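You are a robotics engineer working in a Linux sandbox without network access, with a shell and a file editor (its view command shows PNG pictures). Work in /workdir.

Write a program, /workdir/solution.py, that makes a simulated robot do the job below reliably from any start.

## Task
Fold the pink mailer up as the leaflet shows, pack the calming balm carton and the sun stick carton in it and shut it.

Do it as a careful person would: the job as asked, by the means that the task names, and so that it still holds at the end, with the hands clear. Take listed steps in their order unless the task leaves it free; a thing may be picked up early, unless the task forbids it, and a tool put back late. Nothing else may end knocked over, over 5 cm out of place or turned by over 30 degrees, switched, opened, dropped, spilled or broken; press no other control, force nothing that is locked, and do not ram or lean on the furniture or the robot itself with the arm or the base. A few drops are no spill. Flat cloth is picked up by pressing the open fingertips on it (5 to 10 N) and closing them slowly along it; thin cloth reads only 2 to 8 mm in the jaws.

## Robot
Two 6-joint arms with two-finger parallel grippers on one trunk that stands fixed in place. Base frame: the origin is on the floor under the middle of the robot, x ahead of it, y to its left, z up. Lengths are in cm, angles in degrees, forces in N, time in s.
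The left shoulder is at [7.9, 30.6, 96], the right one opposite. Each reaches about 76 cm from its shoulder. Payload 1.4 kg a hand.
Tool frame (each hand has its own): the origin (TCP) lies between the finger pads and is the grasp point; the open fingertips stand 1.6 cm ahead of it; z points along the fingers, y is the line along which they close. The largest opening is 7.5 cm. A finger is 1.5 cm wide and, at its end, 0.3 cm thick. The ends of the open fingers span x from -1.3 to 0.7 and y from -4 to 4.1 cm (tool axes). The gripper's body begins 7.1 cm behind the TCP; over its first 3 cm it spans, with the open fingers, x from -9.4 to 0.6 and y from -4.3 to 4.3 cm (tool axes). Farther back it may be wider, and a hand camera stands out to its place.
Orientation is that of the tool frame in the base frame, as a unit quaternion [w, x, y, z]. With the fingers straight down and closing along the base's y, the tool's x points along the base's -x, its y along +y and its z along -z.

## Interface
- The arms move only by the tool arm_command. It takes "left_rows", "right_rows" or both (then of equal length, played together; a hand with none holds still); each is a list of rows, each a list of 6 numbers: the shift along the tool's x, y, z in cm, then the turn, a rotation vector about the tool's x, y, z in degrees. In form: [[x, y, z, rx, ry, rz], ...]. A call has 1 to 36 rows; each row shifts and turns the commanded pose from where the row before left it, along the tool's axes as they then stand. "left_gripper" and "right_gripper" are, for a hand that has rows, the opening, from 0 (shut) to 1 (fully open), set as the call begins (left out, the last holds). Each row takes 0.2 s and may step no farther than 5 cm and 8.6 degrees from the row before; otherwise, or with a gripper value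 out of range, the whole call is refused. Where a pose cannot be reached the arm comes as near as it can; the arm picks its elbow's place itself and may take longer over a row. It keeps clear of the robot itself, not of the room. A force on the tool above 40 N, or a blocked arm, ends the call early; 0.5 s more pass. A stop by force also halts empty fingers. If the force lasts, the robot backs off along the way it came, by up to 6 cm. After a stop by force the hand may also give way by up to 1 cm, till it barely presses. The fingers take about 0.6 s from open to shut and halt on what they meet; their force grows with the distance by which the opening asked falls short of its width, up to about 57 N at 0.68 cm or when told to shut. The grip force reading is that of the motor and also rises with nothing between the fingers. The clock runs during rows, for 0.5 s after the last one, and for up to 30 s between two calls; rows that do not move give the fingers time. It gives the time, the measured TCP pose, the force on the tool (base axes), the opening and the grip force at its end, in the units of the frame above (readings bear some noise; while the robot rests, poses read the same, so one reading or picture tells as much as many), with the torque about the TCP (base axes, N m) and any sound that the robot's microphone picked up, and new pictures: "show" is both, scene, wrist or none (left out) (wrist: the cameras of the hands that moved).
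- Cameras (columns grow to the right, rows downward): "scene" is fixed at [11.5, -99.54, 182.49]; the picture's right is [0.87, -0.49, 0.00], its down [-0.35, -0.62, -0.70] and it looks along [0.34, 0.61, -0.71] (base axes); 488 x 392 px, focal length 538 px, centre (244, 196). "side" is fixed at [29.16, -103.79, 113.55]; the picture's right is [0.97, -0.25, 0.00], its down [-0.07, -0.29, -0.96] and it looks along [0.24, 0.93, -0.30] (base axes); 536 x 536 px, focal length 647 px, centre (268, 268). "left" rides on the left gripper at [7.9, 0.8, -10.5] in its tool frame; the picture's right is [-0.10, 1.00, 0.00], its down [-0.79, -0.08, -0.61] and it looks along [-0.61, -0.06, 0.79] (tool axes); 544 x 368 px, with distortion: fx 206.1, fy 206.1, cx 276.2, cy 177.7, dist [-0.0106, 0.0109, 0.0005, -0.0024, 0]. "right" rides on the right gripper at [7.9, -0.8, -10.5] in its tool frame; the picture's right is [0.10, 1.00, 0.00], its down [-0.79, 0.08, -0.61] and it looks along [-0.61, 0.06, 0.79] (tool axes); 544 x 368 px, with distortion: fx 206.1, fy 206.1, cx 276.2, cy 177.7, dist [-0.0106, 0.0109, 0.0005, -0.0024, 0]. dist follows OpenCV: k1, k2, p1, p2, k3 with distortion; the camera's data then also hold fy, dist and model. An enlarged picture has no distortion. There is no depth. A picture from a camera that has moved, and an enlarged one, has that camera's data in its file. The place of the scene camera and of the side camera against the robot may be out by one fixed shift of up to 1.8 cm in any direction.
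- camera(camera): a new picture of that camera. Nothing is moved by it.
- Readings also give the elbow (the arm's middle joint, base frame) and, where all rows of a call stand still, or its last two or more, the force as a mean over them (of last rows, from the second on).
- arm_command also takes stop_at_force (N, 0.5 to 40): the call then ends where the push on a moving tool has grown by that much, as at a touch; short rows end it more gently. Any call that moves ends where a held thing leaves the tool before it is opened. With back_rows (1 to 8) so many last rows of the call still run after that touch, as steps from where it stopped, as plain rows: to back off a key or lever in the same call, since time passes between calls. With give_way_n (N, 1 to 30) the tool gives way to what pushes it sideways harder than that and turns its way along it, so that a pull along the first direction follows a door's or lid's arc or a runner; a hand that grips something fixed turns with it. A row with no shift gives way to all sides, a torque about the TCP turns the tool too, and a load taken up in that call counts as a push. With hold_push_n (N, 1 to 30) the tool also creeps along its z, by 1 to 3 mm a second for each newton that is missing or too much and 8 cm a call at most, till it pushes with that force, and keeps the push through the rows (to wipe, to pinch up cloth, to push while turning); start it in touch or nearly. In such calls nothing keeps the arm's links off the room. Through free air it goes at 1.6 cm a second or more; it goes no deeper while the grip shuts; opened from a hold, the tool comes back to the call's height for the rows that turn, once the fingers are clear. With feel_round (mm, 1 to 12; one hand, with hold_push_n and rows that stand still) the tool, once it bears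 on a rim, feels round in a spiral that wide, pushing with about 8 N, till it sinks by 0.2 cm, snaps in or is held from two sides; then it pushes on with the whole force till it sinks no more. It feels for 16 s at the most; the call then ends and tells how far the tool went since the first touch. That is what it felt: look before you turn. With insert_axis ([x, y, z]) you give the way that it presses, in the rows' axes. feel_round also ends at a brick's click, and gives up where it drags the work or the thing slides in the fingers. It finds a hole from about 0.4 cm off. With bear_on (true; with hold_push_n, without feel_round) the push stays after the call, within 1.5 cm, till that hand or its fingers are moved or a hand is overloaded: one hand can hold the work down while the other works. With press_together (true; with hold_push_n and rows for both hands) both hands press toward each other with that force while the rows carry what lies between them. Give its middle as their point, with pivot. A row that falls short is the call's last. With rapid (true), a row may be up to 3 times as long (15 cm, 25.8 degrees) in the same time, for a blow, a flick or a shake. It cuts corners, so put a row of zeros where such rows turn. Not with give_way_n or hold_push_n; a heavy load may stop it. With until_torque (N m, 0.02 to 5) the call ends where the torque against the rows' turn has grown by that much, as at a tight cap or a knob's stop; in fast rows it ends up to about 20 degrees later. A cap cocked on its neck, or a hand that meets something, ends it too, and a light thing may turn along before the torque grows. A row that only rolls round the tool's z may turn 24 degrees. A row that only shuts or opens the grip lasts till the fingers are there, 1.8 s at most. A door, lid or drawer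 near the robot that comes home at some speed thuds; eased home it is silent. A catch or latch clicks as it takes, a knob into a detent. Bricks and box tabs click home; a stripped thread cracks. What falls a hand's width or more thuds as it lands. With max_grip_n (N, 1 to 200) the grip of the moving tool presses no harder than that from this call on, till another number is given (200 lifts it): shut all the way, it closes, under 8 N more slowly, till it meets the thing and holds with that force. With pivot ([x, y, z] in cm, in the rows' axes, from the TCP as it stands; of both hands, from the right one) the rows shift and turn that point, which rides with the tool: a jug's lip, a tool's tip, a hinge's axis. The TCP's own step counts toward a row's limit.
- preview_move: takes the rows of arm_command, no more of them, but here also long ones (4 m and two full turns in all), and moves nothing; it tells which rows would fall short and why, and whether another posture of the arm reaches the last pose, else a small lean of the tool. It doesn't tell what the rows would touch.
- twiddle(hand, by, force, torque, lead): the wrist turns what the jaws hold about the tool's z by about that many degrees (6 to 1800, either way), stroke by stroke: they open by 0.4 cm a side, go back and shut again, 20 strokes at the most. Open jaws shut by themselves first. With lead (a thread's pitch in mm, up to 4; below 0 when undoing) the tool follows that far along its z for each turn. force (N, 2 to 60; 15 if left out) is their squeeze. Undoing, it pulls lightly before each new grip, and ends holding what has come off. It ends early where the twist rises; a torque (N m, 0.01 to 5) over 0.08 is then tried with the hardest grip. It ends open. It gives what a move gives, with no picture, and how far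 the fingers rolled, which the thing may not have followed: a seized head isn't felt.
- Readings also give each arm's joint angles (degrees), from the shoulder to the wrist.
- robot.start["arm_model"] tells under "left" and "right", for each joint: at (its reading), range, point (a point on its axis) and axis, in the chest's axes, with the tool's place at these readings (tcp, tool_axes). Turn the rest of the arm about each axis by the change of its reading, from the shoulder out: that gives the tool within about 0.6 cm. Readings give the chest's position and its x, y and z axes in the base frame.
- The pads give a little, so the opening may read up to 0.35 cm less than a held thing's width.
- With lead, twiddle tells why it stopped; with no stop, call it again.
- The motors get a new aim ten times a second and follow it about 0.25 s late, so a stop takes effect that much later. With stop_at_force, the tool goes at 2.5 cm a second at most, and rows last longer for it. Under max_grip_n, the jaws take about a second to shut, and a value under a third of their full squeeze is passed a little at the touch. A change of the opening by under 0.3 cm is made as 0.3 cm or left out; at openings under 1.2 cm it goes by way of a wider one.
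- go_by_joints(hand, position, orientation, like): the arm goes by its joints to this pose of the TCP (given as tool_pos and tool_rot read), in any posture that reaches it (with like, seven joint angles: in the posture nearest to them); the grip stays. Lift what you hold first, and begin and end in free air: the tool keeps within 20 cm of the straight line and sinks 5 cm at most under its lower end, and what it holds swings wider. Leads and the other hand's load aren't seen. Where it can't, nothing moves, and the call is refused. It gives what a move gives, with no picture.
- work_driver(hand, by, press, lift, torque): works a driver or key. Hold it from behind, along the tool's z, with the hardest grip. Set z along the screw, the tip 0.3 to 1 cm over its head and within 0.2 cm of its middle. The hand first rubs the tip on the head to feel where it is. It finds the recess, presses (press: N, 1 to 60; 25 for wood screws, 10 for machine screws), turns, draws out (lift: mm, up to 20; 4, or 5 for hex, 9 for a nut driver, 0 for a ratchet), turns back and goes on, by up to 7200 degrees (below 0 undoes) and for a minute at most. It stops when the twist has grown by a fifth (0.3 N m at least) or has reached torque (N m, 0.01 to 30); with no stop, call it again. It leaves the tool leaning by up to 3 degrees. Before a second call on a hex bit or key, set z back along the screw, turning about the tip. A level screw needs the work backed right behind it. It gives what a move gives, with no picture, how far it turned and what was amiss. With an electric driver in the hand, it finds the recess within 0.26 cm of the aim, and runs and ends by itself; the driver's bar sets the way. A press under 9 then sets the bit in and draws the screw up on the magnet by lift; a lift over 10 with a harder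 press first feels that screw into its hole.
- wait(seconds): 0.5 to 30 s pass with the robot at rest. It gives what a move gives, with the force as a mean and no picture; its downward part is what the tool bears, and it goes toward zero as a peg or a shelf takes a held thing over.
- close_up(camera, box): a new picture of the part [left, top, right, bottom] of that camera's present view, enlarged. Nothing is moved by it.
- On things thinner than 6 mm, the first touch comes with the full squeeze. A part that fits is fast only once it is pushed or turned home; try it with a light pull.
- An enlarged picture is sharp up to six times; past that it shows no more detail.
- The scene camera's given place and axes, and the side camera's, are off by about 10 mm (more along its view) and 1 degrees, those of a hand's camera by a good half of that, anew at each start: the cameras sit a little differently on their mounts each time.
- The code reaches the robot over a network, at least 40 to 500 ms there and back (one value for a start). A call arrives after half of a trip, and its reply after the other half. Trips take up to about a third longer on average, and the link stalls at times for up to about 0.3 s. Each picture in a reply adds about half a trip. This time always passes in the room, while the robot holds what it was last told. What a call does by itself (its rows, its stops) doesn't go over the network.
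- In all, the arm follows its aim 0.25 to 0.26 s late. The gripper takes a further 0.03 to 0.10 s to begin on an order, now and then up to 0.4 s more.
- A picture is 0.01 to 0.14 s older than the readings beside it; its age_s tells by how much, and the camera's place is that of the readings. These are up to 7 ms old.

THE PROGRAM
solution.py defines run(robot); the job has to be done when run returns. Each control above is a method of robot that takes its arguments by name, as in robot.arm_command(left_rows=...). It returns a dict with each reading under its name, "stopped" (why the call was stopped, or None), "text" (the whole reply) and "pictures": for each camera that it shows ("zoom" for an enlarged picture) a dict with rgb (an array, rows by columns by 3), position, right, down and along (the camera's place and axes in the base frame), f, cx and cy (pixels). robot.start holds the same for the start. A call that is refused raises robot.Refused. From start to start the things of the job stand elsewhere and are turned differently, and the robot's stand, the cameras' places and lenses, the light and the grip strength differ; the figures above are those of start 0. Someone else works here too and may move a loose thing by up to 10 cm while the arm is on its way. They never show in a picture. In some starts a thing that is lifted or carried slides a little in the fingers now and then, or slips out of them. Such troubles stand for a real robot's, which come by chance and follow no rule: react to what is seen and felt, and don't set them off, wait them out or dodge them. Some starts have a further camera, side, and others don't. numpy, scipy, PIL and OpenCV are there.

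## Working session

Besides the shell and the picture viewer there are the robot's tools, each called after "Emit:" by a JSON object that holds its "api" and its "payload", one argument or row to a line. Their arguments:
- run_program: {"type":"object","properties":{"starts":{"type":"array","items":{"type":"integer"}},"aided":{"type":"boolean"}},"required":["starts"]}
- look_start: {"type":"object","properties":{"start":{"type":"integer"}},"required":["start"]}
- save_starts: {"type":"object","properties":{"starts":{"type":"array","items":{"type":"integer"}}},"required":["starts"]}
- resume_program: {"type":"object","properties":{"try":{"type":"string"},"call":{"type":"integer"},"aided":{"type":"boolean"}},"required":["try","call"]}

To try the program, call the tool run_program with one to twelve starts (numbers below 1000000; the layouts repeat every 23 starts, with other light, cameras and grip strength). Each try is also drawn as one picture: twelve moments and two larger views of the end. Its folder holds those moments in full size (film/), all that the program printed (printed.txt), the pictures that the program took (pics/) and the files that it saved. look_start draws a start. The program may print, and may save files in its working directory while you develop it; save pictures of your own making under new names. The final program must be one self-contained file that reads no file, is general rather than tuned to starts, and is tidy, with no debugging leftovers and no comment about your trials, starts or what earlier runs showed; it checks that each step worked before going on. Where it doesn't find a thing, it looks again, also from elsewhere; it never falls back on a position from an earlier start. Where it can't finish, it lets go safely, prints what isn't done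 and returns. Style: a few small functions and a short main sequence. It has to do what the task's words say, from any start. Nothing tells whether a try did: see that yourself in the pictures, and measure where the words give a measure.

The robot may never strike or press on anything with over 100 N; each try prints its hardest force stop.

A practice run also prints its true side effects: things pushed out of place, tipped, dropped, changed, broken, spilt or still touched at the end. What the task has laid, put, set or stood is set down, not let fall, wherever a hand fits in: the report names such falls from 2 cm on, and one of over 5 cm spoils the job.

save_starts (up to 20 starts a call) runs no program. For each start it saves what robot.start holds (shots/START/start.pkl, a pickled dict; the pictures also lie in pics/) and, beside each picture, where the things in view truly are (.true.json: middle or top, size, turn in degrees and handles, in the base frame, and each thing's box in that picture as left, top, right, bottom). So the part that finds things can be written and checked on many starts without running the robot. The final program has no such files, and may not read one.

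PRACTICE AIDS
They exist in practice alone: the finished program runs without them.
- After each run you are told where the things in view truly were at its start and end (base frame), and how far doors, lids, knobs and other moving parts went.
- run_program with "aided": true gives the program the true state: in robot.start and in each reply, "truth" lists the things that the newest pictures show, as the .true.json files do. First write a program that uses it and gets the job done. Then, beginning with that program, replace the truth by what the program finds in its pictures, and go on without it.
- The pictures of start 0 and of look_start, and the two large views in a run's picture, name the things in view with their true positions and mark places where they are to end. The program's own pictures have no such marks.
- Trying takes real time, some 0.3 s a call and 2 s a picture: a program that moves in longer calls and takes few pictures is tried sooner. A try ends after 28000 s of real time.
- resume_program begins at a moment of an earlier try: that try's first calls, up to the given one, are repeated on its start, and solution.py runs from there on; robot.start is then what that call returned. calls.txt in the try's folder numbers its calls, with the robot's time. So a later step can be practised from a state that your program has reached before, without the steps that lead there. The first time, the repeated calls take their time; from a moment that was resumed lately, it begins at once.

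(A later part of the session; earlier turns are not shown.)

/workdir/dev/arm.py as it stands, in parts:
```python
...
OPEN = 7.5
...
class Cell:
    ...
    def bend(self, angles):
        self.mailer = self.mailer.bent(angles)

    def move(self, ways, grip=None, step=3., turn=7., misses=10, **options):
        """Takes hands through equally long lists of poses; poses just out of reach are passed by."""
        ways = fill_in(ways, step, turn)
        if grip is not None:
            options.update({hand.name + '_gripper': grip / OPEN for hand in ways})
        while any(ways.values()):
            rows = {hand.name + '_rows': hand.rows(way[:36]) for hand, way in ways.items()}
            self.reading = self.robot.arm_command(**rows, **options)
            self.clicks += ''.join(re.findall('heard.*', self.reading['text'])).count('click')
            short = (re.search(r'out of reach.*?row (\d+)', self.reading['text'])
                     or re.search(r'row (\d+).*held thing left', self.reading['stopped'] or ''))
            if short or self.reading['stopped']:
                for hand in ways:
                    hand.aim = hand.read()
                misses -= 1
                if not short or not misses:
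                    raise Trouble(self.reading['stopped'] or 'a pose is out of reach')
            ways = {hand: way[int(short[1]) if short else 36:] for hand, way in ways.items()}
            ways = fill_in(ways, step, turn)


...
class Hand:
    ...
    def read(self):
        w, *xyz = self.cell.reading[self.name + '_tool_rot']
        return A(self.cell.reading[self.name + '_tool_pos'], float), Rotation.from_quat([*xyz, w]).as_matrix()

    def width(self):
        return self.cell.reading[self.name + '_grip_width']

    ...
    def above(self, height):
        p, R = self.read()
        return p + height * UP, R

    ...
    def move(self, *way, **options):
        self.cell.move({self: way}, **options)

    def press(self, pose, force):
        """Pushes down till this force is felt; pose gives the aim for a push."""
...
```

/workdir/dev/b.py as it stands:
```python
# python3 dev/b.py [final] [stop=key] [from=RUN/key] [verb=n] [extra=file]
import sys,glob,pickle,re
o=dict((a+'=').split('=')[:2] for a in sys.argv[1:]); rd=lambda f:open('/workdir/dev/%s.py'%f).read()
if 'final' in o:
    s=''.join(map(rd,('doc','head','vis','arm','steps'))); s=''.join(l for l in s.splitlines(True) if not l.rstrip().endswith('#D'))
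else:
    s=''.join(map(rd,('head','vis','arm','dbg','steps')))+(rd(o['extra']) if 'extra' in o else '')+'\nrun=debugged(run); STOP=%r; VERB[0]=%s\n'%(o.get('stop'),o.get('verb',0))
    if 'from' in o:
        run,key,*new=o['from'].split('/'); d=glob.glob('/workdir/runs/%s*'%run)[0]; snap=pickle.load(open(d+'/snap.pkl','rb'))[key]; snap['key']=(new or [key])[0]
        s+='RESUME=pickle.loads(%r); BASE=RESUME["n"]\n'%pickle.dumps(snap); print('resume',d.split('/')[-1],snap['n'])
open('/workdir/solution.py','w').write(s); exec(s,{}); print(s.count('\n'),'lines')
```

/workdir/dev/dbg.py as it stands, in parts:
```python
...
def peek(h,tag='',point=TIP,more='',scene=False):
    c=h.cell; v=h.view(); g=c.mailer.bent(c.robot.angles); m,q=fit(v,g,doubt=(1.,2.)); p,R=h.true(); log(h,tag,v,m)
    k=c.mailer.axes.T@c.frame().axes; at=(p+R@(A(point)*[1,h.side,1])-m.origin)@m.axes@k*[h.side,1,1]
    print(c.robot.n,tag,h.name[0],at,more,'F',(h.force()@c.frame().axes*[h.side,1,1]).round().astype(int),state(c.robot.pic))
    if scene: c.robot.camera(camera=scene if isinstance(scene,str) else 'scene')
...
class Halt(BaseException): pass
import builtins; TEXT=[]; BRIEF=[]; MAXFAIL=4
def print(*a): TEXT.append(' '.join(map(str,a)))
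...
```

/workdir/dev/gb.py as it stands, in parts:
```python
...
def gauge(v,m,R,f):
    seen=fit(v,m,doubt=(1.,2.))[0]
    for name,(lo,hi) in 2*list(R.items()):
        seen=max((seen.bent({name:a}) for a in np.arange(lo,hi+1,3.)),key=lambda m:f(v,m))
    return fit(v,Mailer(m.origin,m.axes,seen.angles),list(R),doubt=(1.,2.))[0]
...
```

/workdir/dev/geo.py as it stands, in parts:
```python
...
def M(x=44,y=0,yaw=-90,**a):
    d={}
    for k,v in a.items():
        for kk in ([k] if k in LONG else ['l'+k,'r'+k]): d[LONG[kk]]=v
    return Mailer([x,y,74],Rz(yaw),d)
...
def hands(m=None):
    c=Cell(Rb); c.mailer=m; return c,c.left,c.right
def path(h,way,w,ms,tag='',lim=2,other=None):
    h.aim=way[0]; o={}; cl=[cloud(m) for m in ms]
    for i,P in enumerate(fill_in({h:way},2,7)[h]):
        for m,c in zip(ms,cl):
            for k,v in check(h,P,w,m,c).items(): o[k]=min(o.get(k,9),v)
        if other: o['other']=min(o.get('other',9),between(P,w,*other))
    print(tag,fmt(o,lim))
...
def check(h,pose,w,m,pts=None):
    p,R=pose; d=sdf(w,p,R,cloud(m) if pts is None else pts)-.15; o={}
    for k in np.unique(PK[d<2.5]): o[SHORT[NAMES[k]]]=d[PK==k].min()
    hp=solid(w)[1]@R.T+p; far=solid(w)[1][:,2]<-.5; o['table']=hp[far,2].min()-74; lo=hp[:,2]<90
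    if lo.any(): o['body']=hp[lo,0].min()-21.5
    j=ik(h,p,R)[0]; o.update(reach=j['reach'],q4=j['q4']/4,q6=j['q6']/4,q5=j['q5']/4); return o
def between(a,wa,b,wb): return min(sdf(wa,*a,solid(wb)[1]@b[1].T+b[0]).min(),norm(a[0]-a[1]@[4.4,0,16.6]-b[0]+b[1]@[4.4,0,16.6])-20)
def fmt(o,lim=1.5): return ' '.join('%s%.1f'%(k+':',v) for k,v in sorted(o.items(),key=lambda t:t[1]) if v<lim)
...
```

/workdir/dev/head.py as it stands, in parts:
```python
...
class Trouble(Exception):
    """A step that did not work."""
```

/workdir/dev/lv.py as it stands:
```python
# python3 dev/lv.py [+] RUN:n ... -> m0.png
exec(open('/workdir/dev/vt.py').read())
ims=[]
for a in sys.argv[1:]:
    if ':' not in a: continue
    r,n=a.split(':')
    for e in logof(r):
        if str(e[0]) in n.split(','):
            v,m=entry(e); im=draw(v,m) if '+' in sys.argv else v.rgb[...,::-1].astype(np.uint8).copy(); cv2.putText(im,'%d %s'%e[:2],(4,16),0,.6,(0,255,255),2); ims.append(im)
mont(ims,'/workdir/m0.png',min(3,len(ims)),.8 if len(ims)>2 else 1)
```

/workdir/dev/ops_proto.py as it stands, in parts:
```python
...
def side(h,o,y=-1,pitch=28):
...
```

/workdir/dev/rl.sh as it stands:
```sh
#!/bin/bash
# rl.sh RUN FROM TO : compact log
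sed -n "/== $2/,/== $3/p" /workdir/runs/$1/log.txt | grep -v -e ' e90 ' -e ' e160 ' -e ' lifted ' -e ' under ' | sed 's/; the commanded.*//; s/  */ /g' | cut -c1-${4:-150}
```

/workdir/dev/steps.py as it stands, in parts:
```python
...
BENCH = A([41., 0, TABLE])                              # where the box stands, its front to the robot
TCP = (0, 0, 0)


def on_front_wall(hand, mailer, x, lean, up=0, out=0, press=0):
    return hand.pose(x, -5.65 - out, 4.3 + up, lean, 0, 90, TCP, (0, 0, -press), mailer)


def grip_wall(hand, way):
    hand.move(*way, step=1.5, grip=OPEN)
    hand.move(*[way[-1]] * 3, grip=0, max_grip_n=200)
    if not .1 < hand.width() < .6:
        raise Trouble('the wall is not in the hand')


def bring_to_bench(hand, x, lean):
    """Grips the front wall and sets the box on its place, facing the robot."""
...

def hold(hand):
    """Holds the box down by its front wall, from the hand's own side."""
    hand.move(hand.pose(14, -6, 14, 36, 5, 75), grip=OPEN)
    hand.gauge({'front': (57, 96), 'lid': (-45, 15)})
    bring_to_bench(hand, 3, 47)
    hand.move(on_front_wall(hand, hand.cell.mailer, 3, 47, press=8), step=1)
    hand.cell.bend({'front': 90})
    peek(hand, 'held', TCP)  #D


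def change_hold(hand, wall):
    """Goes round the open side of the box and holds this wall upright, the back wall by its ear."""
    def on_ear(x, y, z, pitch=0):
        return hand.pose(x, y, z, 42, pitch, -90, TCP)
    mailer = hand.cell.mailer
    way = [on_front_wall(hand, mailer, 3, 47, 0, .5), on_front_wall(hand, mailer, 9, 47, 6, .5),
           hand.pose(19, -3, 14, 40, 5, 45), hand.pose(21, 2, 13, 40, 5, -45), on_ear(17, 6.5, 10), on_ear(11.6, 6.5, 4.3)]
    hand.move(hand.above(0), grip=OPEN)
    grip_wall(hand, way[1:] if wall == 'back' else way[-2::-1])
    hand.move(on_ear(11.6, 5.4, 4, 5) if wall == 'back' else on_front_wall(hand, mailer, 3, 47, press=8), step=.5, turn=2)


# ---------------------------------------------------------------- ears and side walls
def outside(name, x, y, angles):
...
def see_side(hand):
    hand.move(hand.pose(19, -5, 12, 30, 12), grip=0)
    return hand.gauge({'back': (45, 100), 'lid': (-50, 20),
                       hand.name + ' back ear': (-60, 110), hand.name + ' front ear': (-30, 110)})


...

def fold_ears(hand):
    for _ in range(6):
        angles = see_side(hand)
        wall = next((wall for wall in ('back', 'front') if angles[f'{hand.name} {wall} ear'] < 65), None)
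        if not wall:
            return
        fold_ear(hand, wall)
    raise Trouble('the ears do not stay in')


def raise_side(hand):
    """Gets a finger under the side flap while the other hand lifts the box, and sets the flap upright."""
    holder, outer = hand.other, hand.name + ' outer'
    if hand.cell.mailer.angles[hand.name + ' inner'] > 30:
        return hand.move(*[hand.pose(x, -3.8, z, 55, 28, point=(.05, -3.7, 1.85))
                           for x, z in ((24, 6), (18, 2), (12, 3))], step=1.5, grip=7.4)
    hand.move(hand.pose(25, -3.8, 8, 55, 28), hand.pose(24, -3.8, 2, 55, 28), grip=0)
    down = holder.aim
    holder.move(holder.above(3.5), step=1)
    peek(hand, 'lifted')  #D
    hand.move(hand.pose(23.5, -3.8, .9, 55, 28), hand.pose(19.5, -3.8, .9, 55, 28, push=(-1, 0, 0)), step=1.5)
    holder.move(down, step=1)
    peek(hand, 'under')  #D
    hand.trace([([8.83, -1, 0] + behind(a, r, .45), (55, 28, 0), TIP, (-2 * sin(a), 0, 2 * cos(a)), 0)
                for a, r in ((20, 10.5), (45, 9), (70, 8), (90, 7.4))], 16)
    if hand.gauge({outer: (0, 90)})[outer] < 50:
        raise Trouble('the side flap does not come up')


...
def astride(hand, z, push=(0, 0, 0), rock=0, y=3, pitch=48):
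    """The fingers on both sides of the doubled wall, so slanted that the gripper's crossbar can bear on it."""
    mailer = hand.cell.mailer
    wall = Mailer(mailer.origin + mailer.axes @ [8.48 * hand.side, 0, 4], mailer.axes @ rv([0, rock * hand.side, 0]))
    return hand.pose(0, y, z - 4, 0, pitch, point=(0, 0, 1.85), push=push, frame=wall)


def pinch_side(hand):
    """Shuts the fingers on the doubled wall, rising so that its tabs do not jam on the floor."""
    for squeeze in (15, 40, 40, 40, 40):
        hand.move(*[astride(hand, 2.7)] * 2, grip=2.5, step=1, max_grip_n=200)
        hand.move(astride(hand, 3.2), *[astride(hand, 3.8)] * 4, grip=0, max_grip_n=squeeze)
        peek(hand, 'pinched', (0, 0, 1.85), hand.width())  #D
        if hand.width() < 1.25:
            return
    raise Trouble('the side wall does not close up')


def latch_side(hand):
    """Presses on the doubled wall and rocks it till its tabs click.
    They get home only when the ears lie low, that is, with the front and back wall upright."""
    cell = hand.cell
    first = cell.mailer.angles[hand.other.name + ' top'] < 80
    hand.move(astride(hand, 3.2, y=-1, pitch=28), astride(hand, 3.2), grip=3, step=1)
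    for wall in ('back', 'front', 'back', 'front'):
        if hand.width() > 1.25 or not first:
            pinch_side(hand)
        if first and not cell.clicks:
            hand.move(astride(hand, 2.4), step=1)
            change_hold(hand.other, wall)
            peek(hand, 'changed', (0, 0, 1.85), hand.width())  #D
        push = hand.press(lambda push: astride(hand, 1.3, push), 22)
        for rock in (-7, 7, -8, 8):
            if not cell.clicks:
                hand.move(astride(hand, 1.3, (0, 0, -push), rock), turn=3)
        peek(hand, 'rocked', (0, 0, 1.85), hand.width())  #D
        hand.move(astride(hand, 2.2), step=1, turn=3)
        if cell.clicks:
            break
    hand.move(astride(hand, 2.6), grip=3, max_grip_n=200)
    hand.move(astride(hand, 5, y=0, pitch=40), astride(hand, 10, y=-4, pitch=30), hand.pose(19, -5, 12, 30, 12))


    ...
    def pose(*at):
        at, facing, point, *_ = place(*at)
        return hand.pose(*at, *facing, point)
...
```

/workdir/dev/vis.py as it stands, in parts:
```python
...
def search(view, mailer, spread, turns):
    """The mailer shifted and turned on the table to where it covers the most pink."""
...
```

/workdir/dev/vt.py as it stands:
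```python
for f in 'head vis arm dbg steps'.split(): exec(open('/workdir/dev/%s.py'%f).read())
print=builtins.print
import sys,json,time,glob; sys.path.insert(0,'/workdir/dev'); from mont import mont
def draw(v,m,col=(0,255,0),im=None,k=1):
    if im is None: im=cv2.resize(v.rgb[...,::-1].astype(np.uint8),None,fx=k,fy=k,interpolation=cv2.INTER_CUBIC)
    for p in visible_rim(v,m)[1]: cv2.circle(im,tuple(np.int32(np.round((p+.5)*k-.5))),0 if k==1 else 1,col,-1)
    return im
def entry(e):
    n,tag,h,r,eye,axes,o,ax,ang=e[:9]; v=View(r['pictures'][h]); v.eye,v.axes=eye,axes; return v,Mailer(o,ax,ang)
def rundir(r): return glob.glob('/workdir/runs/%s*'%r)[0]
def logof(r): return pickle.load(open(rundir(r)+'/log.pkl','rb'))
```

View /workdir/m0.png

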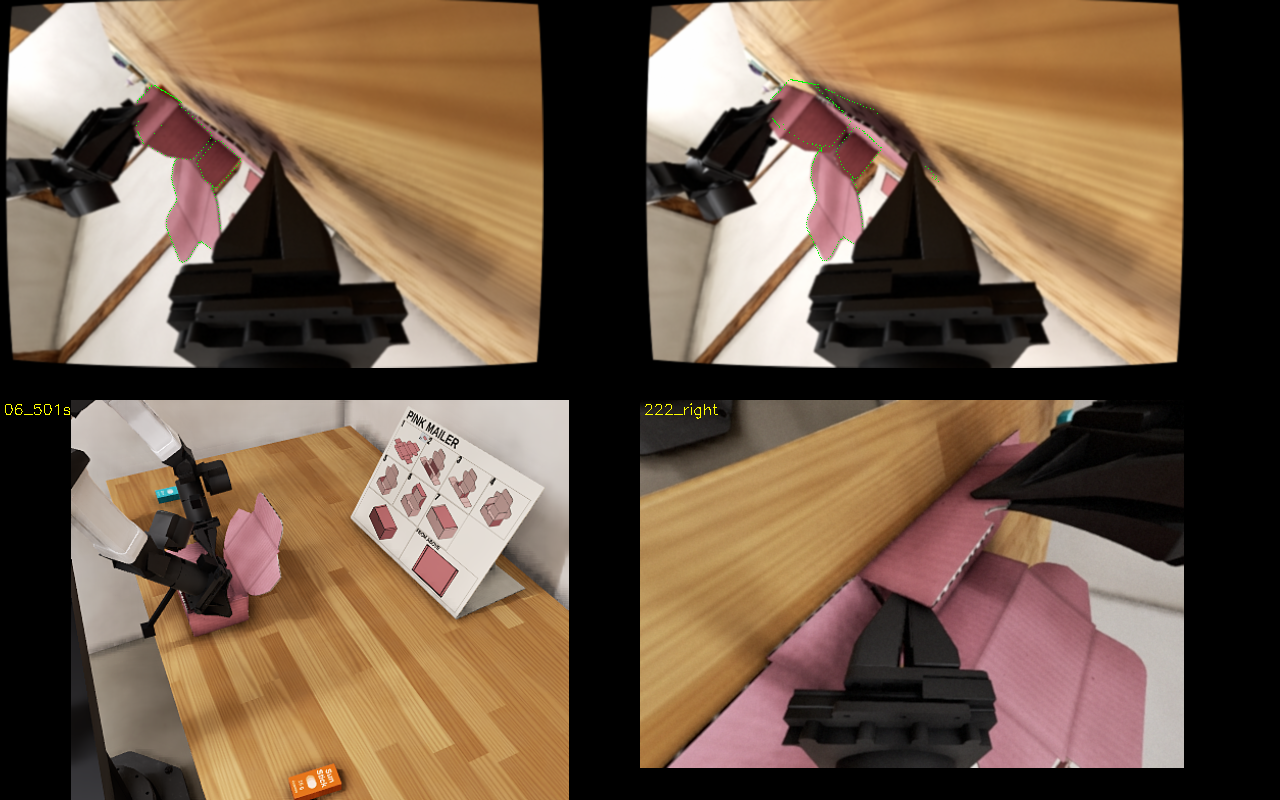

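```bash
cd /workdir && cat > /tmp/g.py <<'E'
exec(open('/workdir/dev/geo.py').read()); exec(open('/workdir/dev/steps.py').read())
m=M(41,0,-90,F=90,B=90,L=-25,T=20,rFE=90,rBE=90,rO=90,rW=65,rI=115,lBE=0)
c,l,r=hands(m)
for rock in (0,-8,-13,-18,-22):
    P=astride(r,2,rock=rock)
    print(rock,fmt(check(r,P,1.5,m),2),'| front3',round(between(P,1.5,on_front_wall(l,m,3,47),.3),1),'front5',round(between(P,1.5,on_front_wall(l,m,5,50),.3),1))
for o in ((55,28),(55,22),(52,22),(55,15),(52,15),(55,10)):
    m2=M(41,0,-90,F=90,B=82,L=-25,T=20,rFE=90,rBE=85,rO=6,lBE=-40); c.mailer=m2
    print(o,[fmt({k:v for k,v in check(r,r.pose(x,-3.8,.9,*o),0,m2).items() if k in('table','body','reach','q4','q6','q5')},4) for x in (24,19.5)])
for L,be in ((-36,-45),(-10,-45),(-10,0)):
    m3=M(41,1,-88,F=76,B=82,L=L,T=20,rFE=90,rBE=90,rO=90,rW=65,rI=115,lBE=be); c.mailer=m3
    e=lambda x,y,z: l.pose(x,y,z,42,0,-90,TCP)
    path(l,[l.pose(21,2,13,40,5,-45),e(17,8.2,10),e(11.8,8.2,4.3)],7.5,[m3],str((L,be)))
E
python3 /tmp/g.py
```

```text
0 rO:0.2 rW:0.2 rI:0.2 rBE:0.5 rFE:0.5 base:1.3 F:1.7 | front3 0.8 front5 3.5
-8 rO:-0.0 rW:-0.0 rI:-0.0 rBE:0.3 rFE:0.3 base:1.2 F:1.2 | front3 -1.1 front5 1.6
-13 rO:-0.3 rW:-0.3 rI:-0.3 rBE:0.0 rFE:0.2 F:1.0 base:1.1 | front3 -2.2 front5 0.4
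-18 rO:-0.5 rW:-0.5 rI:-0.3 rBE:-0.0 rFE:0.0 F:0.5 base:1.1 | front3 -3.3 front5 -0.7
-22 rO:-0.7 rW:-0.7 rBE:-0.3 rI:-0.3 rFE:0.0 F:0.2 base:1.2 | front3 -4.2 front5 -1.5
(55, 28) ['table:1.4 body:2.4', 'table:1.4 body:2.4']
(55, 22) ['table:1.9 body:2.8', 'table:1.9 body:2.8']
(52, 22) ['table:2.0 body:2.7', 'table:2.0 body:2.7']
(55, 15) ['table:2.0 body:3.5', 'table:2.0 body:3.5']
(52, 15) ['table:2.1 body:3.4', 'table:2.1 body:3.4']
(55, 10) ['table:2.1', 'table:2.1']
(-36, -45) lBE:1.7 lI:1.8
(-10, -45) lBE:1.7 lI:1.8 lG:1.9
(-10, 0) lBE:1.4 lI:1.8 lG:1.9
```

```bash
cd /workdir && cat > dev/ed.py <<'E'
def rep(f,a,b):
    p='/workdir/dev/%s.py'%f; s=open(p).read(); assert s.count(a)==1,(s.count(a),a); open(p,'w').write(s.replace(a,b))
def fn(f,name,new):
    import re
    p='/workdir/dev/%s.py'%f; s=open(p).read(); m=re.search(r'^def %s\(.*?(?=\n\n\n|\Z)'%name,s,re.S|re.M); open(p,'w').write(s[:m.start()]+new.strip('\n')+s[m.end():])
E
python3 - <<'E'
exec(open('/workdir/dev/ed.py').read())
rep('arm','misses=10','misses=25')
fn('steps','hold','''
def hold(hand):
    """Holds the box down by its front wall, from the hand's own side."""
    hand.move(hand.pose(*BESIDE), grip=0)
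    hand.gauge({'front': (57, 93), 'lid': (-45, 15)})
    hand.move(hand.pose(14, -6, 14, 36, 5, 75), grip=OPEN)
    bring_to_bench(hand, 3, 47)
    hand.move(on_front_wall(hand, hand.cell.mailer, 3, 47, press=8), step=1)
    hand.cell.bend({'front': 90})
    peek(hand, 'held', TCP)  #D
''')
rep('steps',"TCP = (0, 0, 0)\n","BESIDE = (19, -5, 12, 30, 12)                           # where a hand has a good view of its side\nTCP = (0, 0, 0)\n")
rep('steps',"    hand.move(hand.pose(19, -5, 12, 30, 12), grip=0)\n    return hand.gauge({'back': (45","    hand.move(hand.pose(*BESIDE), grip=0)\n    return hand.gauge({'back': (45")
rep('steps',"astride(hand, 10, y=-4, pitch=30), hand.pose(19, -5, 12, 30, 12))","astride(hand, 10, y=-4, pitch=30), hand.pose(*BESIDE))")
fn('steps','change_hold','''
def change_hold(hand, wall):
    """Goes round the open side of the box and holds this wall upright, the back wall by its ear."""
    def on_ear(x, y, z, pitch=0):
        return hand.pose(x, y, z, 42, pitch, -90, TCP)
    mailer = hand.cell.mailer
    way = [on_front_wall(hand, mailer, 5, 49, 0, .5), on_front_wall(hand, mailer, 10, 47, 6, .5),
           hand.pose(19, -3, 14, 40, 5, 45), hand.pose(21, 2, 13, 40, 5, -45),
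           on_ear(17, 8.2, 10), on_ear(11.8, 8.2, 4.3), on_ear(11.6, 6.5, 4.3)]
    hand.move(hand.above(0), grip=OPEN)
    grip_wall(hand, way[1:] if wall == 'back' else way[-3::-1])
    hand.move(on_ear(11.6, 5.4, 4, 5) if wall == 'back' else on_front_wall(hand, mailer, 5, 49, press=8), step=.5, turn=2)
''')
rep('steps',"raise Trouble('the wall is not in the hand')","print('   width', hand.width())  #D\n        raise Trouble('the wall is not in the hand')")
rep('steps',"""    hand.move(hand.pose(25, -3.8, 8, 55, 28), hand.pose(24, -3.8, 2, 55, 28), grip=0)""","""    hand.move(hand.pose(25, -3.8, 8, 55, 18), hand.pose(24, -3.8, 2, 55, 18), grip=0)""")
rep('steps',"""hand.pose(23.5, -3.8, .9, 55, 28), hand.pose(19.5, -3.8, .9, 55, 28, push=(-1, 0, 0))""","""hand.pose(23.5, -3.8, 1, 55, 18), hand.pose(19.5, -3.8, 1, 55, 18, push=(-1, 0, 0))""")
fn('steps','pinch_side','''
def pinch_side(hand):
    """Shuts the fingers on the doubled wall. Rocking outward then draws its tabs off the floor, where they jam."""
    for rock, squeeze in ((0, 20), (-8, 30), (-10, 30), (-12, 40), (-12, 40)):
        hand.move(astride(hand, 2.6, rock=rock), grip=3.2, step=1, max_grip_n=200)
        hand.move(*[hand.aim] * 5, grip=0, max_grip_n=squeeze)
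        hand.move(astride(hand, 3.4, rock=-rock / 3), astride(hand, 3.2), step=1, turn=2)
        peek(hand, 'pinched', (0, 0, 1.85), hand.width())  #D
        if hand.width() < 1.25:
            return
    raise Trouble('the side wall does not close up')
''')
rep('steps',"""        for rock in (-7, 7, -8, 8):
            if not cell.clicks:
                hand.move(astride(hand, 1.3, (0, 0, -push), rock), turn=3)
        peek(hand, 'rocked', (0, 0, 1.85), hand.width())  #D
""","""        for rock in (-8, -14, -20, 3):
            if not cell.clicks:
                hand.move(astride(hand, 1.3, (0, 0, -push), rock), turn=3)
                peek(hand, 'rock%d' % rock, (0, 0, 1.85), (hand.width(), cell.reading[hand.name + '_finger_force']))  #D
""")
rep('steps',"""    fold_ears(hand)
    raise_side(hand)
""","""    if cell.mailer.angles[hand.name + ' inner'] < 30:
        fold_ears(hand)
    raise_side(hand)
""")
E
python3 dev/b.py from=073_start40/latch_side.1 stop=pack.1
```

```text
resume 073_start40 246
1370 lines
```

Emit:
{"api": "resume_program", "payload": {
  "try": "073_start40",
  "call": 246,
  "aided": true
}}

```text
start 40: the program ran to its end; ended at 1014 s after 331 calls; force stops 0; side effects: none; picture: runs/074_start40/film.png
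truly, at the start (base frame, cm): pink mailer middle [49.0, -9.5, 74.1], turned 19.0 degrees; calming balm carton middle [30.7, 24.9, 74.9], turned -146.0 degrees; pink mailer inside top [48.9, -9.1, 74.3], turned 19.0 degrees; sun stick carton middle [43.5, -36.8, 74.9], turned 50.0 degrees; pink mailer left lid wing middle [33.8, 3.7, 74.1], turned to 0.0 degrees (shut 90.0, open 0.0); pink mailer left back ear middle [35.8, -4.9, 74.1], turned to 0.0 degrees (shut 90.0, open 0.0); pink mailer tuck flap middle [40.5, 14.8, 74.1], turned to -0.0 degrees (shut 90.0, open 0.0); pink mailer lid middle [43.2, 7.0, 74.1], turned to -0.0 degrees (shut 90.0, open 0.0); pink mailer back wall middle [46.1, -1.1, 74.1], turned to -0.0 degrees (shut 90.0, open 0.0); pink mailer left wall top middle [34.4, -14.6, 74.1], turned to 0.0 degrees (shut 90.0, open 0.0); pink mailer left outer wall middle [37.7, -13.4, 74.1], turned to -0.0 degrees (shut 90.0, open 0.0); pink mailer left inner wall middle [31.2, -15.7, 74.1], turned to 0.0 degrees (shut 90.0, open 0.0); pink mailer right lid wing middle [52.7, 10.4, 74.1], turned to 0.0 degrees (shut 90.0, open 0.0); pink mailer right back ear middle [56.5, 2.4, 74.1], turned to 0.0 degrees (shut 90.0, open 0.0); pink mailer left front ear middle [41.5, -21.3, 74.1], turned to -0.0 degrees (shut 90.0, open 0.0); pink mailer front wall middle [51.9, -17.7, 74.1], turned to 0.0 degrees (shut 90.0, open 0.0)
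truly, at the end (base frame, cm): pink mailer middle [41.5, 0.5, 74.1], turned -91.0 degrees; calming balm carton middle [44.3, 46.4, 74.9], turned -92.0 degrees; pink mailer inside top [41.9, 0.5, 74.3], turned -91.0 degrees; sun stick carton middle [44.2, -46.8, 74.9], turned 90.0 degrees; pink mailer right wall top middle [41.2, -12.2, 79.5], turned to 40.6 degrees (shut 90.0, open 0.0); pink mailer left front ear middle [35.3, 11.6, 77.1], turned to 1.3 degrees (shut 90.0, open 0.0); pink mailer right inner wall middle [41.3, -9.3, 80.7], turned to 70.3 degrees (shut 90.0, open 0.0); pink mailer left inner wall middle [41.9, 19.4, 74.2], turned to -0.4 degrees (shut 90.0, open 0.0); pink mailer right front ear middle [37.3, -8.0, 77.7], turned to 89.4 degrees (shut 90.0, open 0.0); pink mailer left wall top middle [41.8, 16.0, 74.2], turned to -0.3 degrees (shut 90.0, open 0.0); pink mailer right outer wall middle [41.3, -10.3, 76.6], turned to 51.8 degrees (shut 90.0, open 0.0); pink mailer right lid wing middle [49.9, -9.7, 85.1], turned to -1.1 degrees (shut 90.0, open 0.0); pink mailer left lid wing middle [50.2, 10.3, 85.1], turned to 0.1 degrees (shut 90.0, open 0.0); pink mailer left outer wall middle [41.7, 12.5, 74.2], turned to 0.3 degrees (shut 90.0, open 0.0); pink mailer right back ear middle [44.4, -8.2, 77.1], turned to 87.3 degrees (shut 90.0, open 0.0); pink mailer left back ear middle [47.6, 11.3, 77.2], turned to -5.6 degrees (shut 90.0, open 0.0)
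truly, parts that move: pink mailer left lid wing turns from 90 (shut) to 0 (open) degrees: 0 at the start, 0 to 0.1 on the way, 0.1 at the end; pink mailer left back ear turns from 90 (shut) to 0 (open) degrees: 0 at the start, -78.5 to 6 on the way, -5.6 at the end; pink mailer tuck flap turns from 90 (shut) to 0 (open) degrees: -0 at the start, -0 to 61.2 on the way, 22.4 at the end; pink mailer lid turns from 90 (shut) to 0 (open) degrees: -0 at the start, -63.7 to 6.3 on the way, -33.5 at the end; pink mailer back wall turns from 90 (shut) to 0 (open) degrees: -0 at the start, -0 to 161.1 on the way, 90.7 at the end; pink mailer left wall top turns from 90 (shut) to 0 (open) degrees: 0 at the start, -0.9 to 0 on the way, -0.3 at the end; pink mailer left outer wall turns from 90 (shut) to 0 (open) degrees: -0 at the start, -3.1 to 0.4 on the way, 0.3 at the end; pink mailer left inner wall turns from 90 (shut) to 0 (open) degrees: 0 at the start, -0.8 to 0 on the way, -0.4 at the end
close_side@327:the side wall is not locked
close_side@449:the side wall is not locked
close_side@566:the side wall is not locked
569  t=1003 F=74 B=91 L=-34 rFE=89 rBE=87 rO=52 rW=41 rI=70 # M41.5,0.5 y-91 t0 F=
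Not done: folding the right side, folding the left side, packing the calming balm, packing the sun stick, folding the tuck flap, folding the wings, shutting the lid
```

```bash
cd /workdir && dev/rl.sh 074_start40 latch_side.1 zzz
```

```text
== latch_side.1 246 t421
251 pinched r [8.8 2.4 2.9] 0.88 F [ 1 0 -1] # M41.7,1.6 y-88 t0 rFE=90 rBE=90 rO=90 rW=69 rI=111
258 changed r [8.6 2.4 2.9] 0.88 F [ 0 -1 1] # B=91 lBE=3
261 rock-8 r [8.6 3.4 2.3] (1.03, 28.1) F [ 6 -8 17] # M42.3,2.2 y-88 t0 rW=68 rI=112
263 rock-14 r [8.9 3.4 2.5] (1.37, 20.4) F [ 3 -5 15] 
265 rock-20 r [9. 2.8 2.9] (1.76, 22.2) F [ 5 -4 11] 
267 rock3 r [8.6 3.1 2.3] (0.95, 20.2) F [ 1 -3 12] # rW=65 rI=114
275 changed r [8.4 3.1 2.2] 0.88 F [0 0 0] # M42.1,2.1 y-89 t1 F=90 lBE=-8
279 rock-8 r [8.8 3.1 2.1] (1.06, 21.9) F [ 5 -10 22] # M42.1,2.2 y-88 t0 
281 rock-14 r [8.3 3.1 2.2] (1.48, 22.7) F [ 5 -9 20] 
283 rock-20 r [9.1 3.1 2.2] (1.93, 21.8) F [ 3 -10 17] 
285 rock3 r [8.5 2.7 1.9] (0.94, 20.0) F [ 1 -1 20] 
293 changed r [8.8 2.7 1.8] 0.88 F [-1 -1 0] # M41.6,1.9 y-88 t2 lBE=2
297 rock-8 r [8.8 3. 1.6] (1.04, 21.6) F [ 5 -6 19] # M42.0,2.3 y-88 t1 
299 rock-14 r [8.9 3. 1.7] (1.28, 21.3) F [ 5 -5 16] # M42.3,2.7 y-88 t0 lBE=4
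301 rock-20 r [8.9 3.5 1.4] (1.75, 21.1) F [ 4 -3 12] # rW=67 rI=113
303 rock3 r [8.5 2.8 1.8] (0.95, 20.3) F [-3 1 17] # rW=65 rI=115
311 changed r [8.5 2.7 1.9] 0.88 F [0 1 0] # M41.3,2.0 y-89 t0 F=91 lBE=-8
315 rock-8 r [8.8 3.1 1.5] (1.06, 21.4) F [ 4 -8 21] # M41.6,2.1 y-88 t0 rW=66
317 rock-14 r [9.1 3.2 1.5] (1.48, 21.3) F [ 5 -8 20] # rI=113
319 rock-20 r [9.5 2.8 1.3] (1.98, 23.1) F [ 5 -6 20] 
321 rock3 r [8.5 3.1 1.6] (0.92, 19.8) F [-1 -2 23] # rW=64 rI=116
close_side: the side wall is not locked
 FAILED [('close_side', 1130)]
330 t=576 F=74 B=90 L=-34 rFE=89 rBE=87 rO=52 rW=40 rI=69 # M41.5,2.0 y-89 t0 F=
== hold.1 343 t596
345 hold l q0.62 d0.4,1 lBE~-47 
 gauge F 74(74) L -28(-34)
352 held l [ 2.9 -5.5 4.3] F [ 2 -2 12] # M41.8,0.0 y-91 t0 F=90 B=87
== raise_side.1 352 t617
== roll_side.1 353 t622
== latch_side.1+ 366 t639
371 pinched r [8.6 2. 3.2] 0.92 F [ 0 0 -1] # rBE=90 rO=90 rW=62 rI=118
378 changed r [8.8 2.1 3.1] 0.88 F [ 1 -2 5] # M41.6,0.1 y-90 t2 B=91 lBE=2
381 rock-8 r [8.5 3.7 2.7] (1.04, 27.7) F [ 7 -8 17] # M42.0,0.4 y-89 t2 rW=64
383 rock-14 r [8.5 3.4 3.4] (1.42, 21.7) F [ 3 -5 12] # rI=115
385 rock-20 r [9. 3.4 3.3] (1.8, 21.2) F [ 2 -7 16] 
387 rock3 r [8.2 3.7 2.7] (0.95, 19.0) F [ 0 -2 10] # M42.2,0.5 y-89 t1 
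395 changed r [8.5 2.2 2.5] 0.88 F [0 0 1] # M41.7,0.1 y-91 t1 lBE=-8
399 rock-8 r [8.7 2.9 2.1] (1.03, 21.0) F [ 5 -13 23] # M41.8,0.1 y-90 t0 
401 rock-14 r [8.5 3. 2.2] (1.48, 23.6) F [ 2 -10 21] # rW=66
403 rock-20 r [9.2 3. 2. ] (1.85, 20.6) F [ 2 -8 19] # rI=114
405 rock3 r [8.5 2.4 1.9] (0.95, 18.4) F [-1 -3 20] 
413 changed r [8.8 2.3 1.9] 0.88 F [-1 -1 0] # M41.2,-0.3 y-91 t2 lBE=2
419 rock-8 r [8.7 2.9 1.5] (1.1, 20.2) F [ 4 -6 22] # M41.7,0.3 y-90 t1 
421 rock-14 r [8.7 3. 1.6] (1.49, 20.7) F [ 5 -4 21] # lBE=4
423 rock-20 r [8.8 3. 1.6] (1.94, 22.4) F [ 4 -4 20] 
425 rock3 r [8.6 2.6 1.7] (0.94, 17.5) F [ 0 -2 22] # M41.7,0.4 y-89 t1 
433 changed r [8.5 2.4 1.9] 0.88 F [ 1 -1 1] # M41.1,-0.2 y-91 t1 lBE=-8
437 rock-8 r [8.7 2.9 1.6] (1.01, 21.1) F [ 5 -9 21] # M41.3,-0.1 y-91 t0 
439 rock-14 r [9.1 2.9 1.6] (1.49, 21.2) F [ 5 -8 20] 
441 rock-20 r [9.4 2.9 1.3] (1.94, 20.2) F [ 3 -7 19] 
443 rock3 r [8.6 2.8 1.6] (0.92, 19.9) F [-1 -2 22] # rI=116
close_side: the side wall is not locked
 FAILED [('close_side', 1130)]
452 t=797 F=74 B=90 L=-34 rFE=89 rBE=87 rO=52 rW=40 rI=70 # M41.2,-0.2 y-92 t0 F
== hold.1+ 460 t806
 gauge F 75(74) L -27(-34)
469 held l [ 3.2 -5.6 4.2] F [ 1 0 11] # M41.5,-0.1 y-90 t0 F=91 B=87
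== raise_side.1+ 469 t826
== roll_side.1+ 470 t831
== latch_side.1++ 483 t848
488 pinched r [8.7 2.2 2.5] 0.95 F [-2 1 2] # M41.5,-0.2 y-91 t0 rBE=90 rO=90 rW=63 rI=117
495 changed r [8.5 3. 2.7] 0.88 F [ 2 -2 4] # M41.6,0.2 y-91 t4 B=91 lBE=4 lO=-2 rW=65 rI=115
498 rock-8 r [8.3 3.6 2.8] (0.99, 29.6) F [ 8 -8 17] # M42.2,0.7 y-90 t4 
500 rock-14 r [8.5 3.7 2.9] (1.4, 20.3) F [ 3 -5 17] # M42.3,0.9 y-90 t3 lBE=5
502 rock-20 r [8.6 3.7 2.9] (1.84, 21.7) F [ 4 -5 12] # M42.4,0.9 y-91 t3 
504 rock3 r [8. 3.8 2.7] (0.95, 19.2) F [-2 -1 16] 
512 changed r [8.4 3.3 2.5] 0.88 F [-1 -1 2] # M41.7,0.5 y-91 t4 lBE=-7
516 rock-8 r [8.5 3.4 2.6] (0.95, 22.8) F [ 4 -9 20] # M41.9,0.7 y-90 t1 
518 rock-14 r [8.1 3.5 2.4] (1.19, 19.8) F [ 6 -8 18] # M42.0,0.8 y-90 t0 lO=0 rW=67 rI=113
520 rock-20 r [8.3 3.5 2.3] (1.67, 20.5) F [ 5 -8 17] 
522 rock3 r [8.1 3.6 2.7] (1.03, 20.4) F [-3 -5 21] # rW=64 rI=116
530 changed r [8.2 3.4 2.8] 0.9 F [ 0 -1 2] # M41.7,0.6 y-90 t3 lBE=4 lO=-2 rW=65
534 rock-8 r [8.1 3.5 2.3] (1.04, 22.3) F [ 6 -7 22] # rW=68 rI=112
536 rock-14 r [8.5 3.5 2.3] (1.46, 19.9) F [ 5 -6 21] 
538 rock-20 r [8.7 3.5 2.4] (1.93, 22.3) F [ 4 -6 22] # M42.2,0.9 y-90 t3 
540 rock3 r [8. 3.9 2.3] (0.94, 20.2) F [-1 -3 24] # rW=65 rI=115
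548 changed r [8.2 3.2 2.7] 0.88 F [-1 0 2] # M41.6,0.5 y-91 t3 lBE=-6
554 rock-8 r [8.3 3.5 2.6] (0.94, 20.0) F [ 3 -6 18] # M41.7,0.6 y-91 t0 lO=0 rW=67 rI=113
556 rock-14 r [8.6 2.6 2.2] (1.21, 20.6) F [ 6 -8 19] 
558 rock-20 r [8.7 3.1 2.5] (1.75, 23.3) F [ 6 -7 18] # rW=72 rI=108
560 rock3 r [8.5 2.4 2.1] (1.04, 22.5) F [-3 -2 19] # M41.7,0.6 y-90 t0 rW=68 rI=111
close_side: the side wall is not locked
 FAILED [('close_side', 1130)]
569 t=1003 F=74 B=91 L=-34 rFE=89 rBE=87 rO=52 rW=41 rI=70 # M41.5,0.5 y-91 t0 F=
Not done: folding the right side, folding the left side, packing the calming balm, packing the sun stick, folding the tuck flap, folding the wings, sh
```

```bash
cd /workdir
python3 - <<'E'
exec(open('/workdir/dev/ed.py').read())
rep('steps',"""        push = hand.press(lambda push: astride(hand, 1.3, push), 22)
        for rock in (-8, -14, -20, 3):""","""        hand.move(hand.aim, grip=0, max_grip_n=5)
        push = hand.press(lambda push: astride(hand, 1.3, push), 25)
        for rock in (-8, 7, -12, 7):""")
rep('steps',"((0, 20), (-8, 30)","((0, 12), (-8, 30)")
E
sed -i 's/MAXFAIL=4/MAXFAIL=2/' dev/dbg.py; python3 dev/b.py from=073_start40/latch_side.1 stop=pack.1
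```

```text
resume 073_start40 246
1371 lines
```

Emit:
{"api": "resume_program", "payload": {
  "try": "073_start40",
  "call": 246,
  "aided": true
}}

```text
start 40: the program ran to its end; ended at 639 s after 117 calls; force stops 0; side effects: none; picture: runs/075_start40/film.png
truly, at the start (base frame, cm): pink mailer middle [49.0, -9.5, 74.1], turned 19.0 degrees; calming balm carton middle [30.7, 24.9, 74.9], turned -146.0 degrees; pink mailer inside top [48.9, -9.1, 74.3], turned 19.0 degrees; sun stick carton middle [43.5, -36.8, 74.9], turned 50.0 degrees; pink mailer left lid wing middle [33.8, 3.7, 74.1], turned to 0.0 degrees (shut 90.0, open 0.0); pink mailer left back ear middle [35.8, -4.9, 74.1], turned to 0.0 degrees (shut 90.0, open 0.0); pink mailer tuck flap middle [40.5, 14.8, 74.1], turned to -0.0 degrees (shut 90.0, open 0.0); pink mailer lid middle [43.2, 7.0, 74.1], turned to -0.0 degrees (shut 90.0, open 0.0); pink mailer back wall middle [46.1, -1.1, 74.1], turned to -0.0 degrees (shut 90.0, open 0.0); pink mailer left wall top middle [34.4, -14.6, 74.1], turned to 0.0 degrees (shut 90.0, open 0.0); pink mailer left outer wall middle [37.7, -13.4, 74.1], turned to -0.0 degrees (shut 90.0, open 0.0); pink mailer left inner wall middle [31.2, -15.7, 74.1], turned to 0.0 degrees (shut 90.0, open 0.0); pink mailer right lid wing middle [52.7, 10.4, 74.1], turned to 0.0 degrees (shut 90.0, open 0.0); pink mailer right back ear middle [56.5, 2.4, 74.1], turned to 0.0 degrees (shut 90.0, open 0.0); pink mailer left front ear middle [41.5, -21.3, 74.1], turned to -0.0 degrees (shut 90.0, open 0.0); pink mailer front wall middle [51.9, -17.7, 74.1], turned to 0.0 degrees (shut 90.0, open 0.0)
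truly, at the end (base frame, cm): pink mailer middle [40.7, -1.1, 74.1], turned -91.0 degrees; calming balm carton middle [44.3, 46.4, 74.9], turned -92.0 degrees; pink mailer inside top [41.1, -1.1, 74.3], turned -91.0 degrees; sun stick carton middle [44.2, -46.8, 74.9], turned 90.0 degrees; pink mailer right wall top middle [40.6, -9.6, 80.4], turned to 92.0 degrees (shut 90.0, open 0.0); pink mailer right lid wing middle [49.2, -11.3, 85.1], turned to -1.3 degrees (shut 90.0, open 0.0); pink mailer right outer wall middle [40.6, -9.9, 77.3], turned to 89.6 degrees (shut 90.0, open 0.0); pink mailer left wall top middle [40.8, 7.4, 80.4], turned to 92.8 degrees (shut 90.0, open 0.0); pink mailer right inner wall middle [40.6, -9.2, 77.3], turned to 87.4 degrees (shut 90.0, open 0.0); pink mailer left lid wing middle [49.5, 8.8, 85.1], turned to 0.1 degrees (shut 90.0, open 0.0); pink mailer left outer wall middle [40.8, 7.8, 77.3], turned to 89.6 degrees (shut 90.0, open 0.0); pink mailer left inner wall middle [40.8, 7.0, 77.3], turned to 86.6 degrees (shut 90.0, open 0.0); pink mailer front wall middle [35.1, -1.0, 77.3], turned to 91.0 degrees (shut 90.0, open 0.0); pink mailer lid middle [49.3, -1.2, 85.1], turned to -33.7 degrees (shut 90.0, open 0.0); pink mailer tuck flap middle [52.8, -1.3, 92.4], turned to 22.1 degrees (shut 90.0, open 0.0); pink mailer back wall middle [46.3, -1.2, 77.3], turned to 90.6 degrees (shut 90.0, open 0.0)
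truly, parts that move: pink mailer left lid wing turns from 90 (shut) to 0 (open) degrees: 0 at the start, 0 to 0.1 on the way, 0.1 at the end; pink mailer left back ear turns from 90 (shut) to 0 (open) degrees: 0 at the start, -41.7 to 172 on the way, 91.9 at the end; pink mailer tuck flap turns from 90 (shut) to 0 (open) degrees: -0 at the start, -0 to 22.1 on the way, 22.1 at the end; pink mailer lid turns from 90 (shut) to 0 (open) degrees: -0 at the start, -34.6 to -0 on the way, -33.7 at the end; pink mailer back wall turns from 90 (shut) to 0 (open) degrees: -0 at the start, -0 to 91.4 on the way, 90.6 at the end; pink mailer left wall top turns from 90 (shut) to 0 (open) degrees: 0 at the start, -0.1 to 98 on the way, 92.8 at the end; pink mailer left outer wall turns from 90 (shut) to 0 (open) degrees: -0 at the start, -0 to 90.5 on the way, 89.6 at the end; pink mailer left inner wall turns from 90 (shut) to 0 (open) degrees: 0 at the start, -0.1 to 113.3 on the way, 86.6 at the end
362 choose l q0.84 d1.0,1  # M40.7,-1.1 y-91 t0 lW=93 lI=87
== pack.1 363 t639
```

```bash
cd /workdir && dev/rl.sh 075_start40 latch_side.1 zzz | head -70
```

```text
== latch_side.1 246 t421
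251 pinched r [9. 2.4 2.9] 0.9 F [ 2 -2 1] # M41.7,1.6 y-88 t0 rFE=90 rBE=90 rO=90 rW=69 rI=111
258 changed r [8.8 2.3 2.9] 0.88 F [ 1 -2 5] # M42.0,1.8 y-89 t1 B=91
263 rock-8 r [8.9 2.5 2. ] (1.17, 7.4) F [ 2 -1 12] # M42.5,2.1 y-87 t0 F=88 rW=66 rI=114
265 rock7 r [8.5 3.2 1.6] (1.24, 6.0) F [ 0 -1 14] # F=82 rW=64
267 rock-12 r [8.8 3.3 1.3] (1.42, 7.8) F [ 2 -3 16] # rW=68 rI=112
269 rock7 r [8.4 2.5 1.8] (1.17, 8.2) F [ 2 1 16] 
277 changed r [8.5 2.4 1.8] 0.94 F [ 0 0 -2] # M41.7,1.9 y-89 t0 F=91 rW=66 rI=114
 ~ 281 heard: click, click
282 rock-8 r [8.6 2.8 1.2] (1.4, 8.8) F [ 3 -6 24] # rW=92 rI=88
 choose [174.2 159.7]
== close_side.2 290 t510
== hold.2 290 t510
 gauge F 92(91) L -31(-34)
299 held r [ 2.8 -5.6 4.4] F [ 1 -2 11] # M40.7,-0.6 y-90 t0 
== fold_ears.2 299 t527
 gauge B 93(91) L -36(-34) lBE -9(-42) lFE -1(0)
309 see_side l q0.88 d0.2,0 # lBE=92
 gauge B 93(91) L -36(-34) lBE 95(92) lFE -1(0)
317 see_side l q0.91 d0.1,0 # lFE=90
 gauge B 93(91) L -36(-34) lBE 93(92) lFE 94(90)
== raise_side.2 317 t561
328 raise_side l q0.77 d1.2,1 # M40.6,-1.8 y-92 t0 lO=78 lW=4 lI=3
 gauge lO 82(78)
== roll_side.2 328 t578
== latch_side.2 341 t595
346 pinched l [7.6 2.9 3.4] 2.05 F [ 0 -1 0] # lO=90 lW=96 lI=64
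350 pinched l [8.1 3.3 4.1] 0.86 F [ 3 -1 1] # M40.9,-1.5 y-93 t0 lW=67 lI=113
 ~ 352 heard: click, click
 choose [199.1 190.8]
362 choose l q0.84 d1.0,1 # M40.7,-1.1 y-91 t0 lW=93 lI=87
== pack.1 363 t639
```

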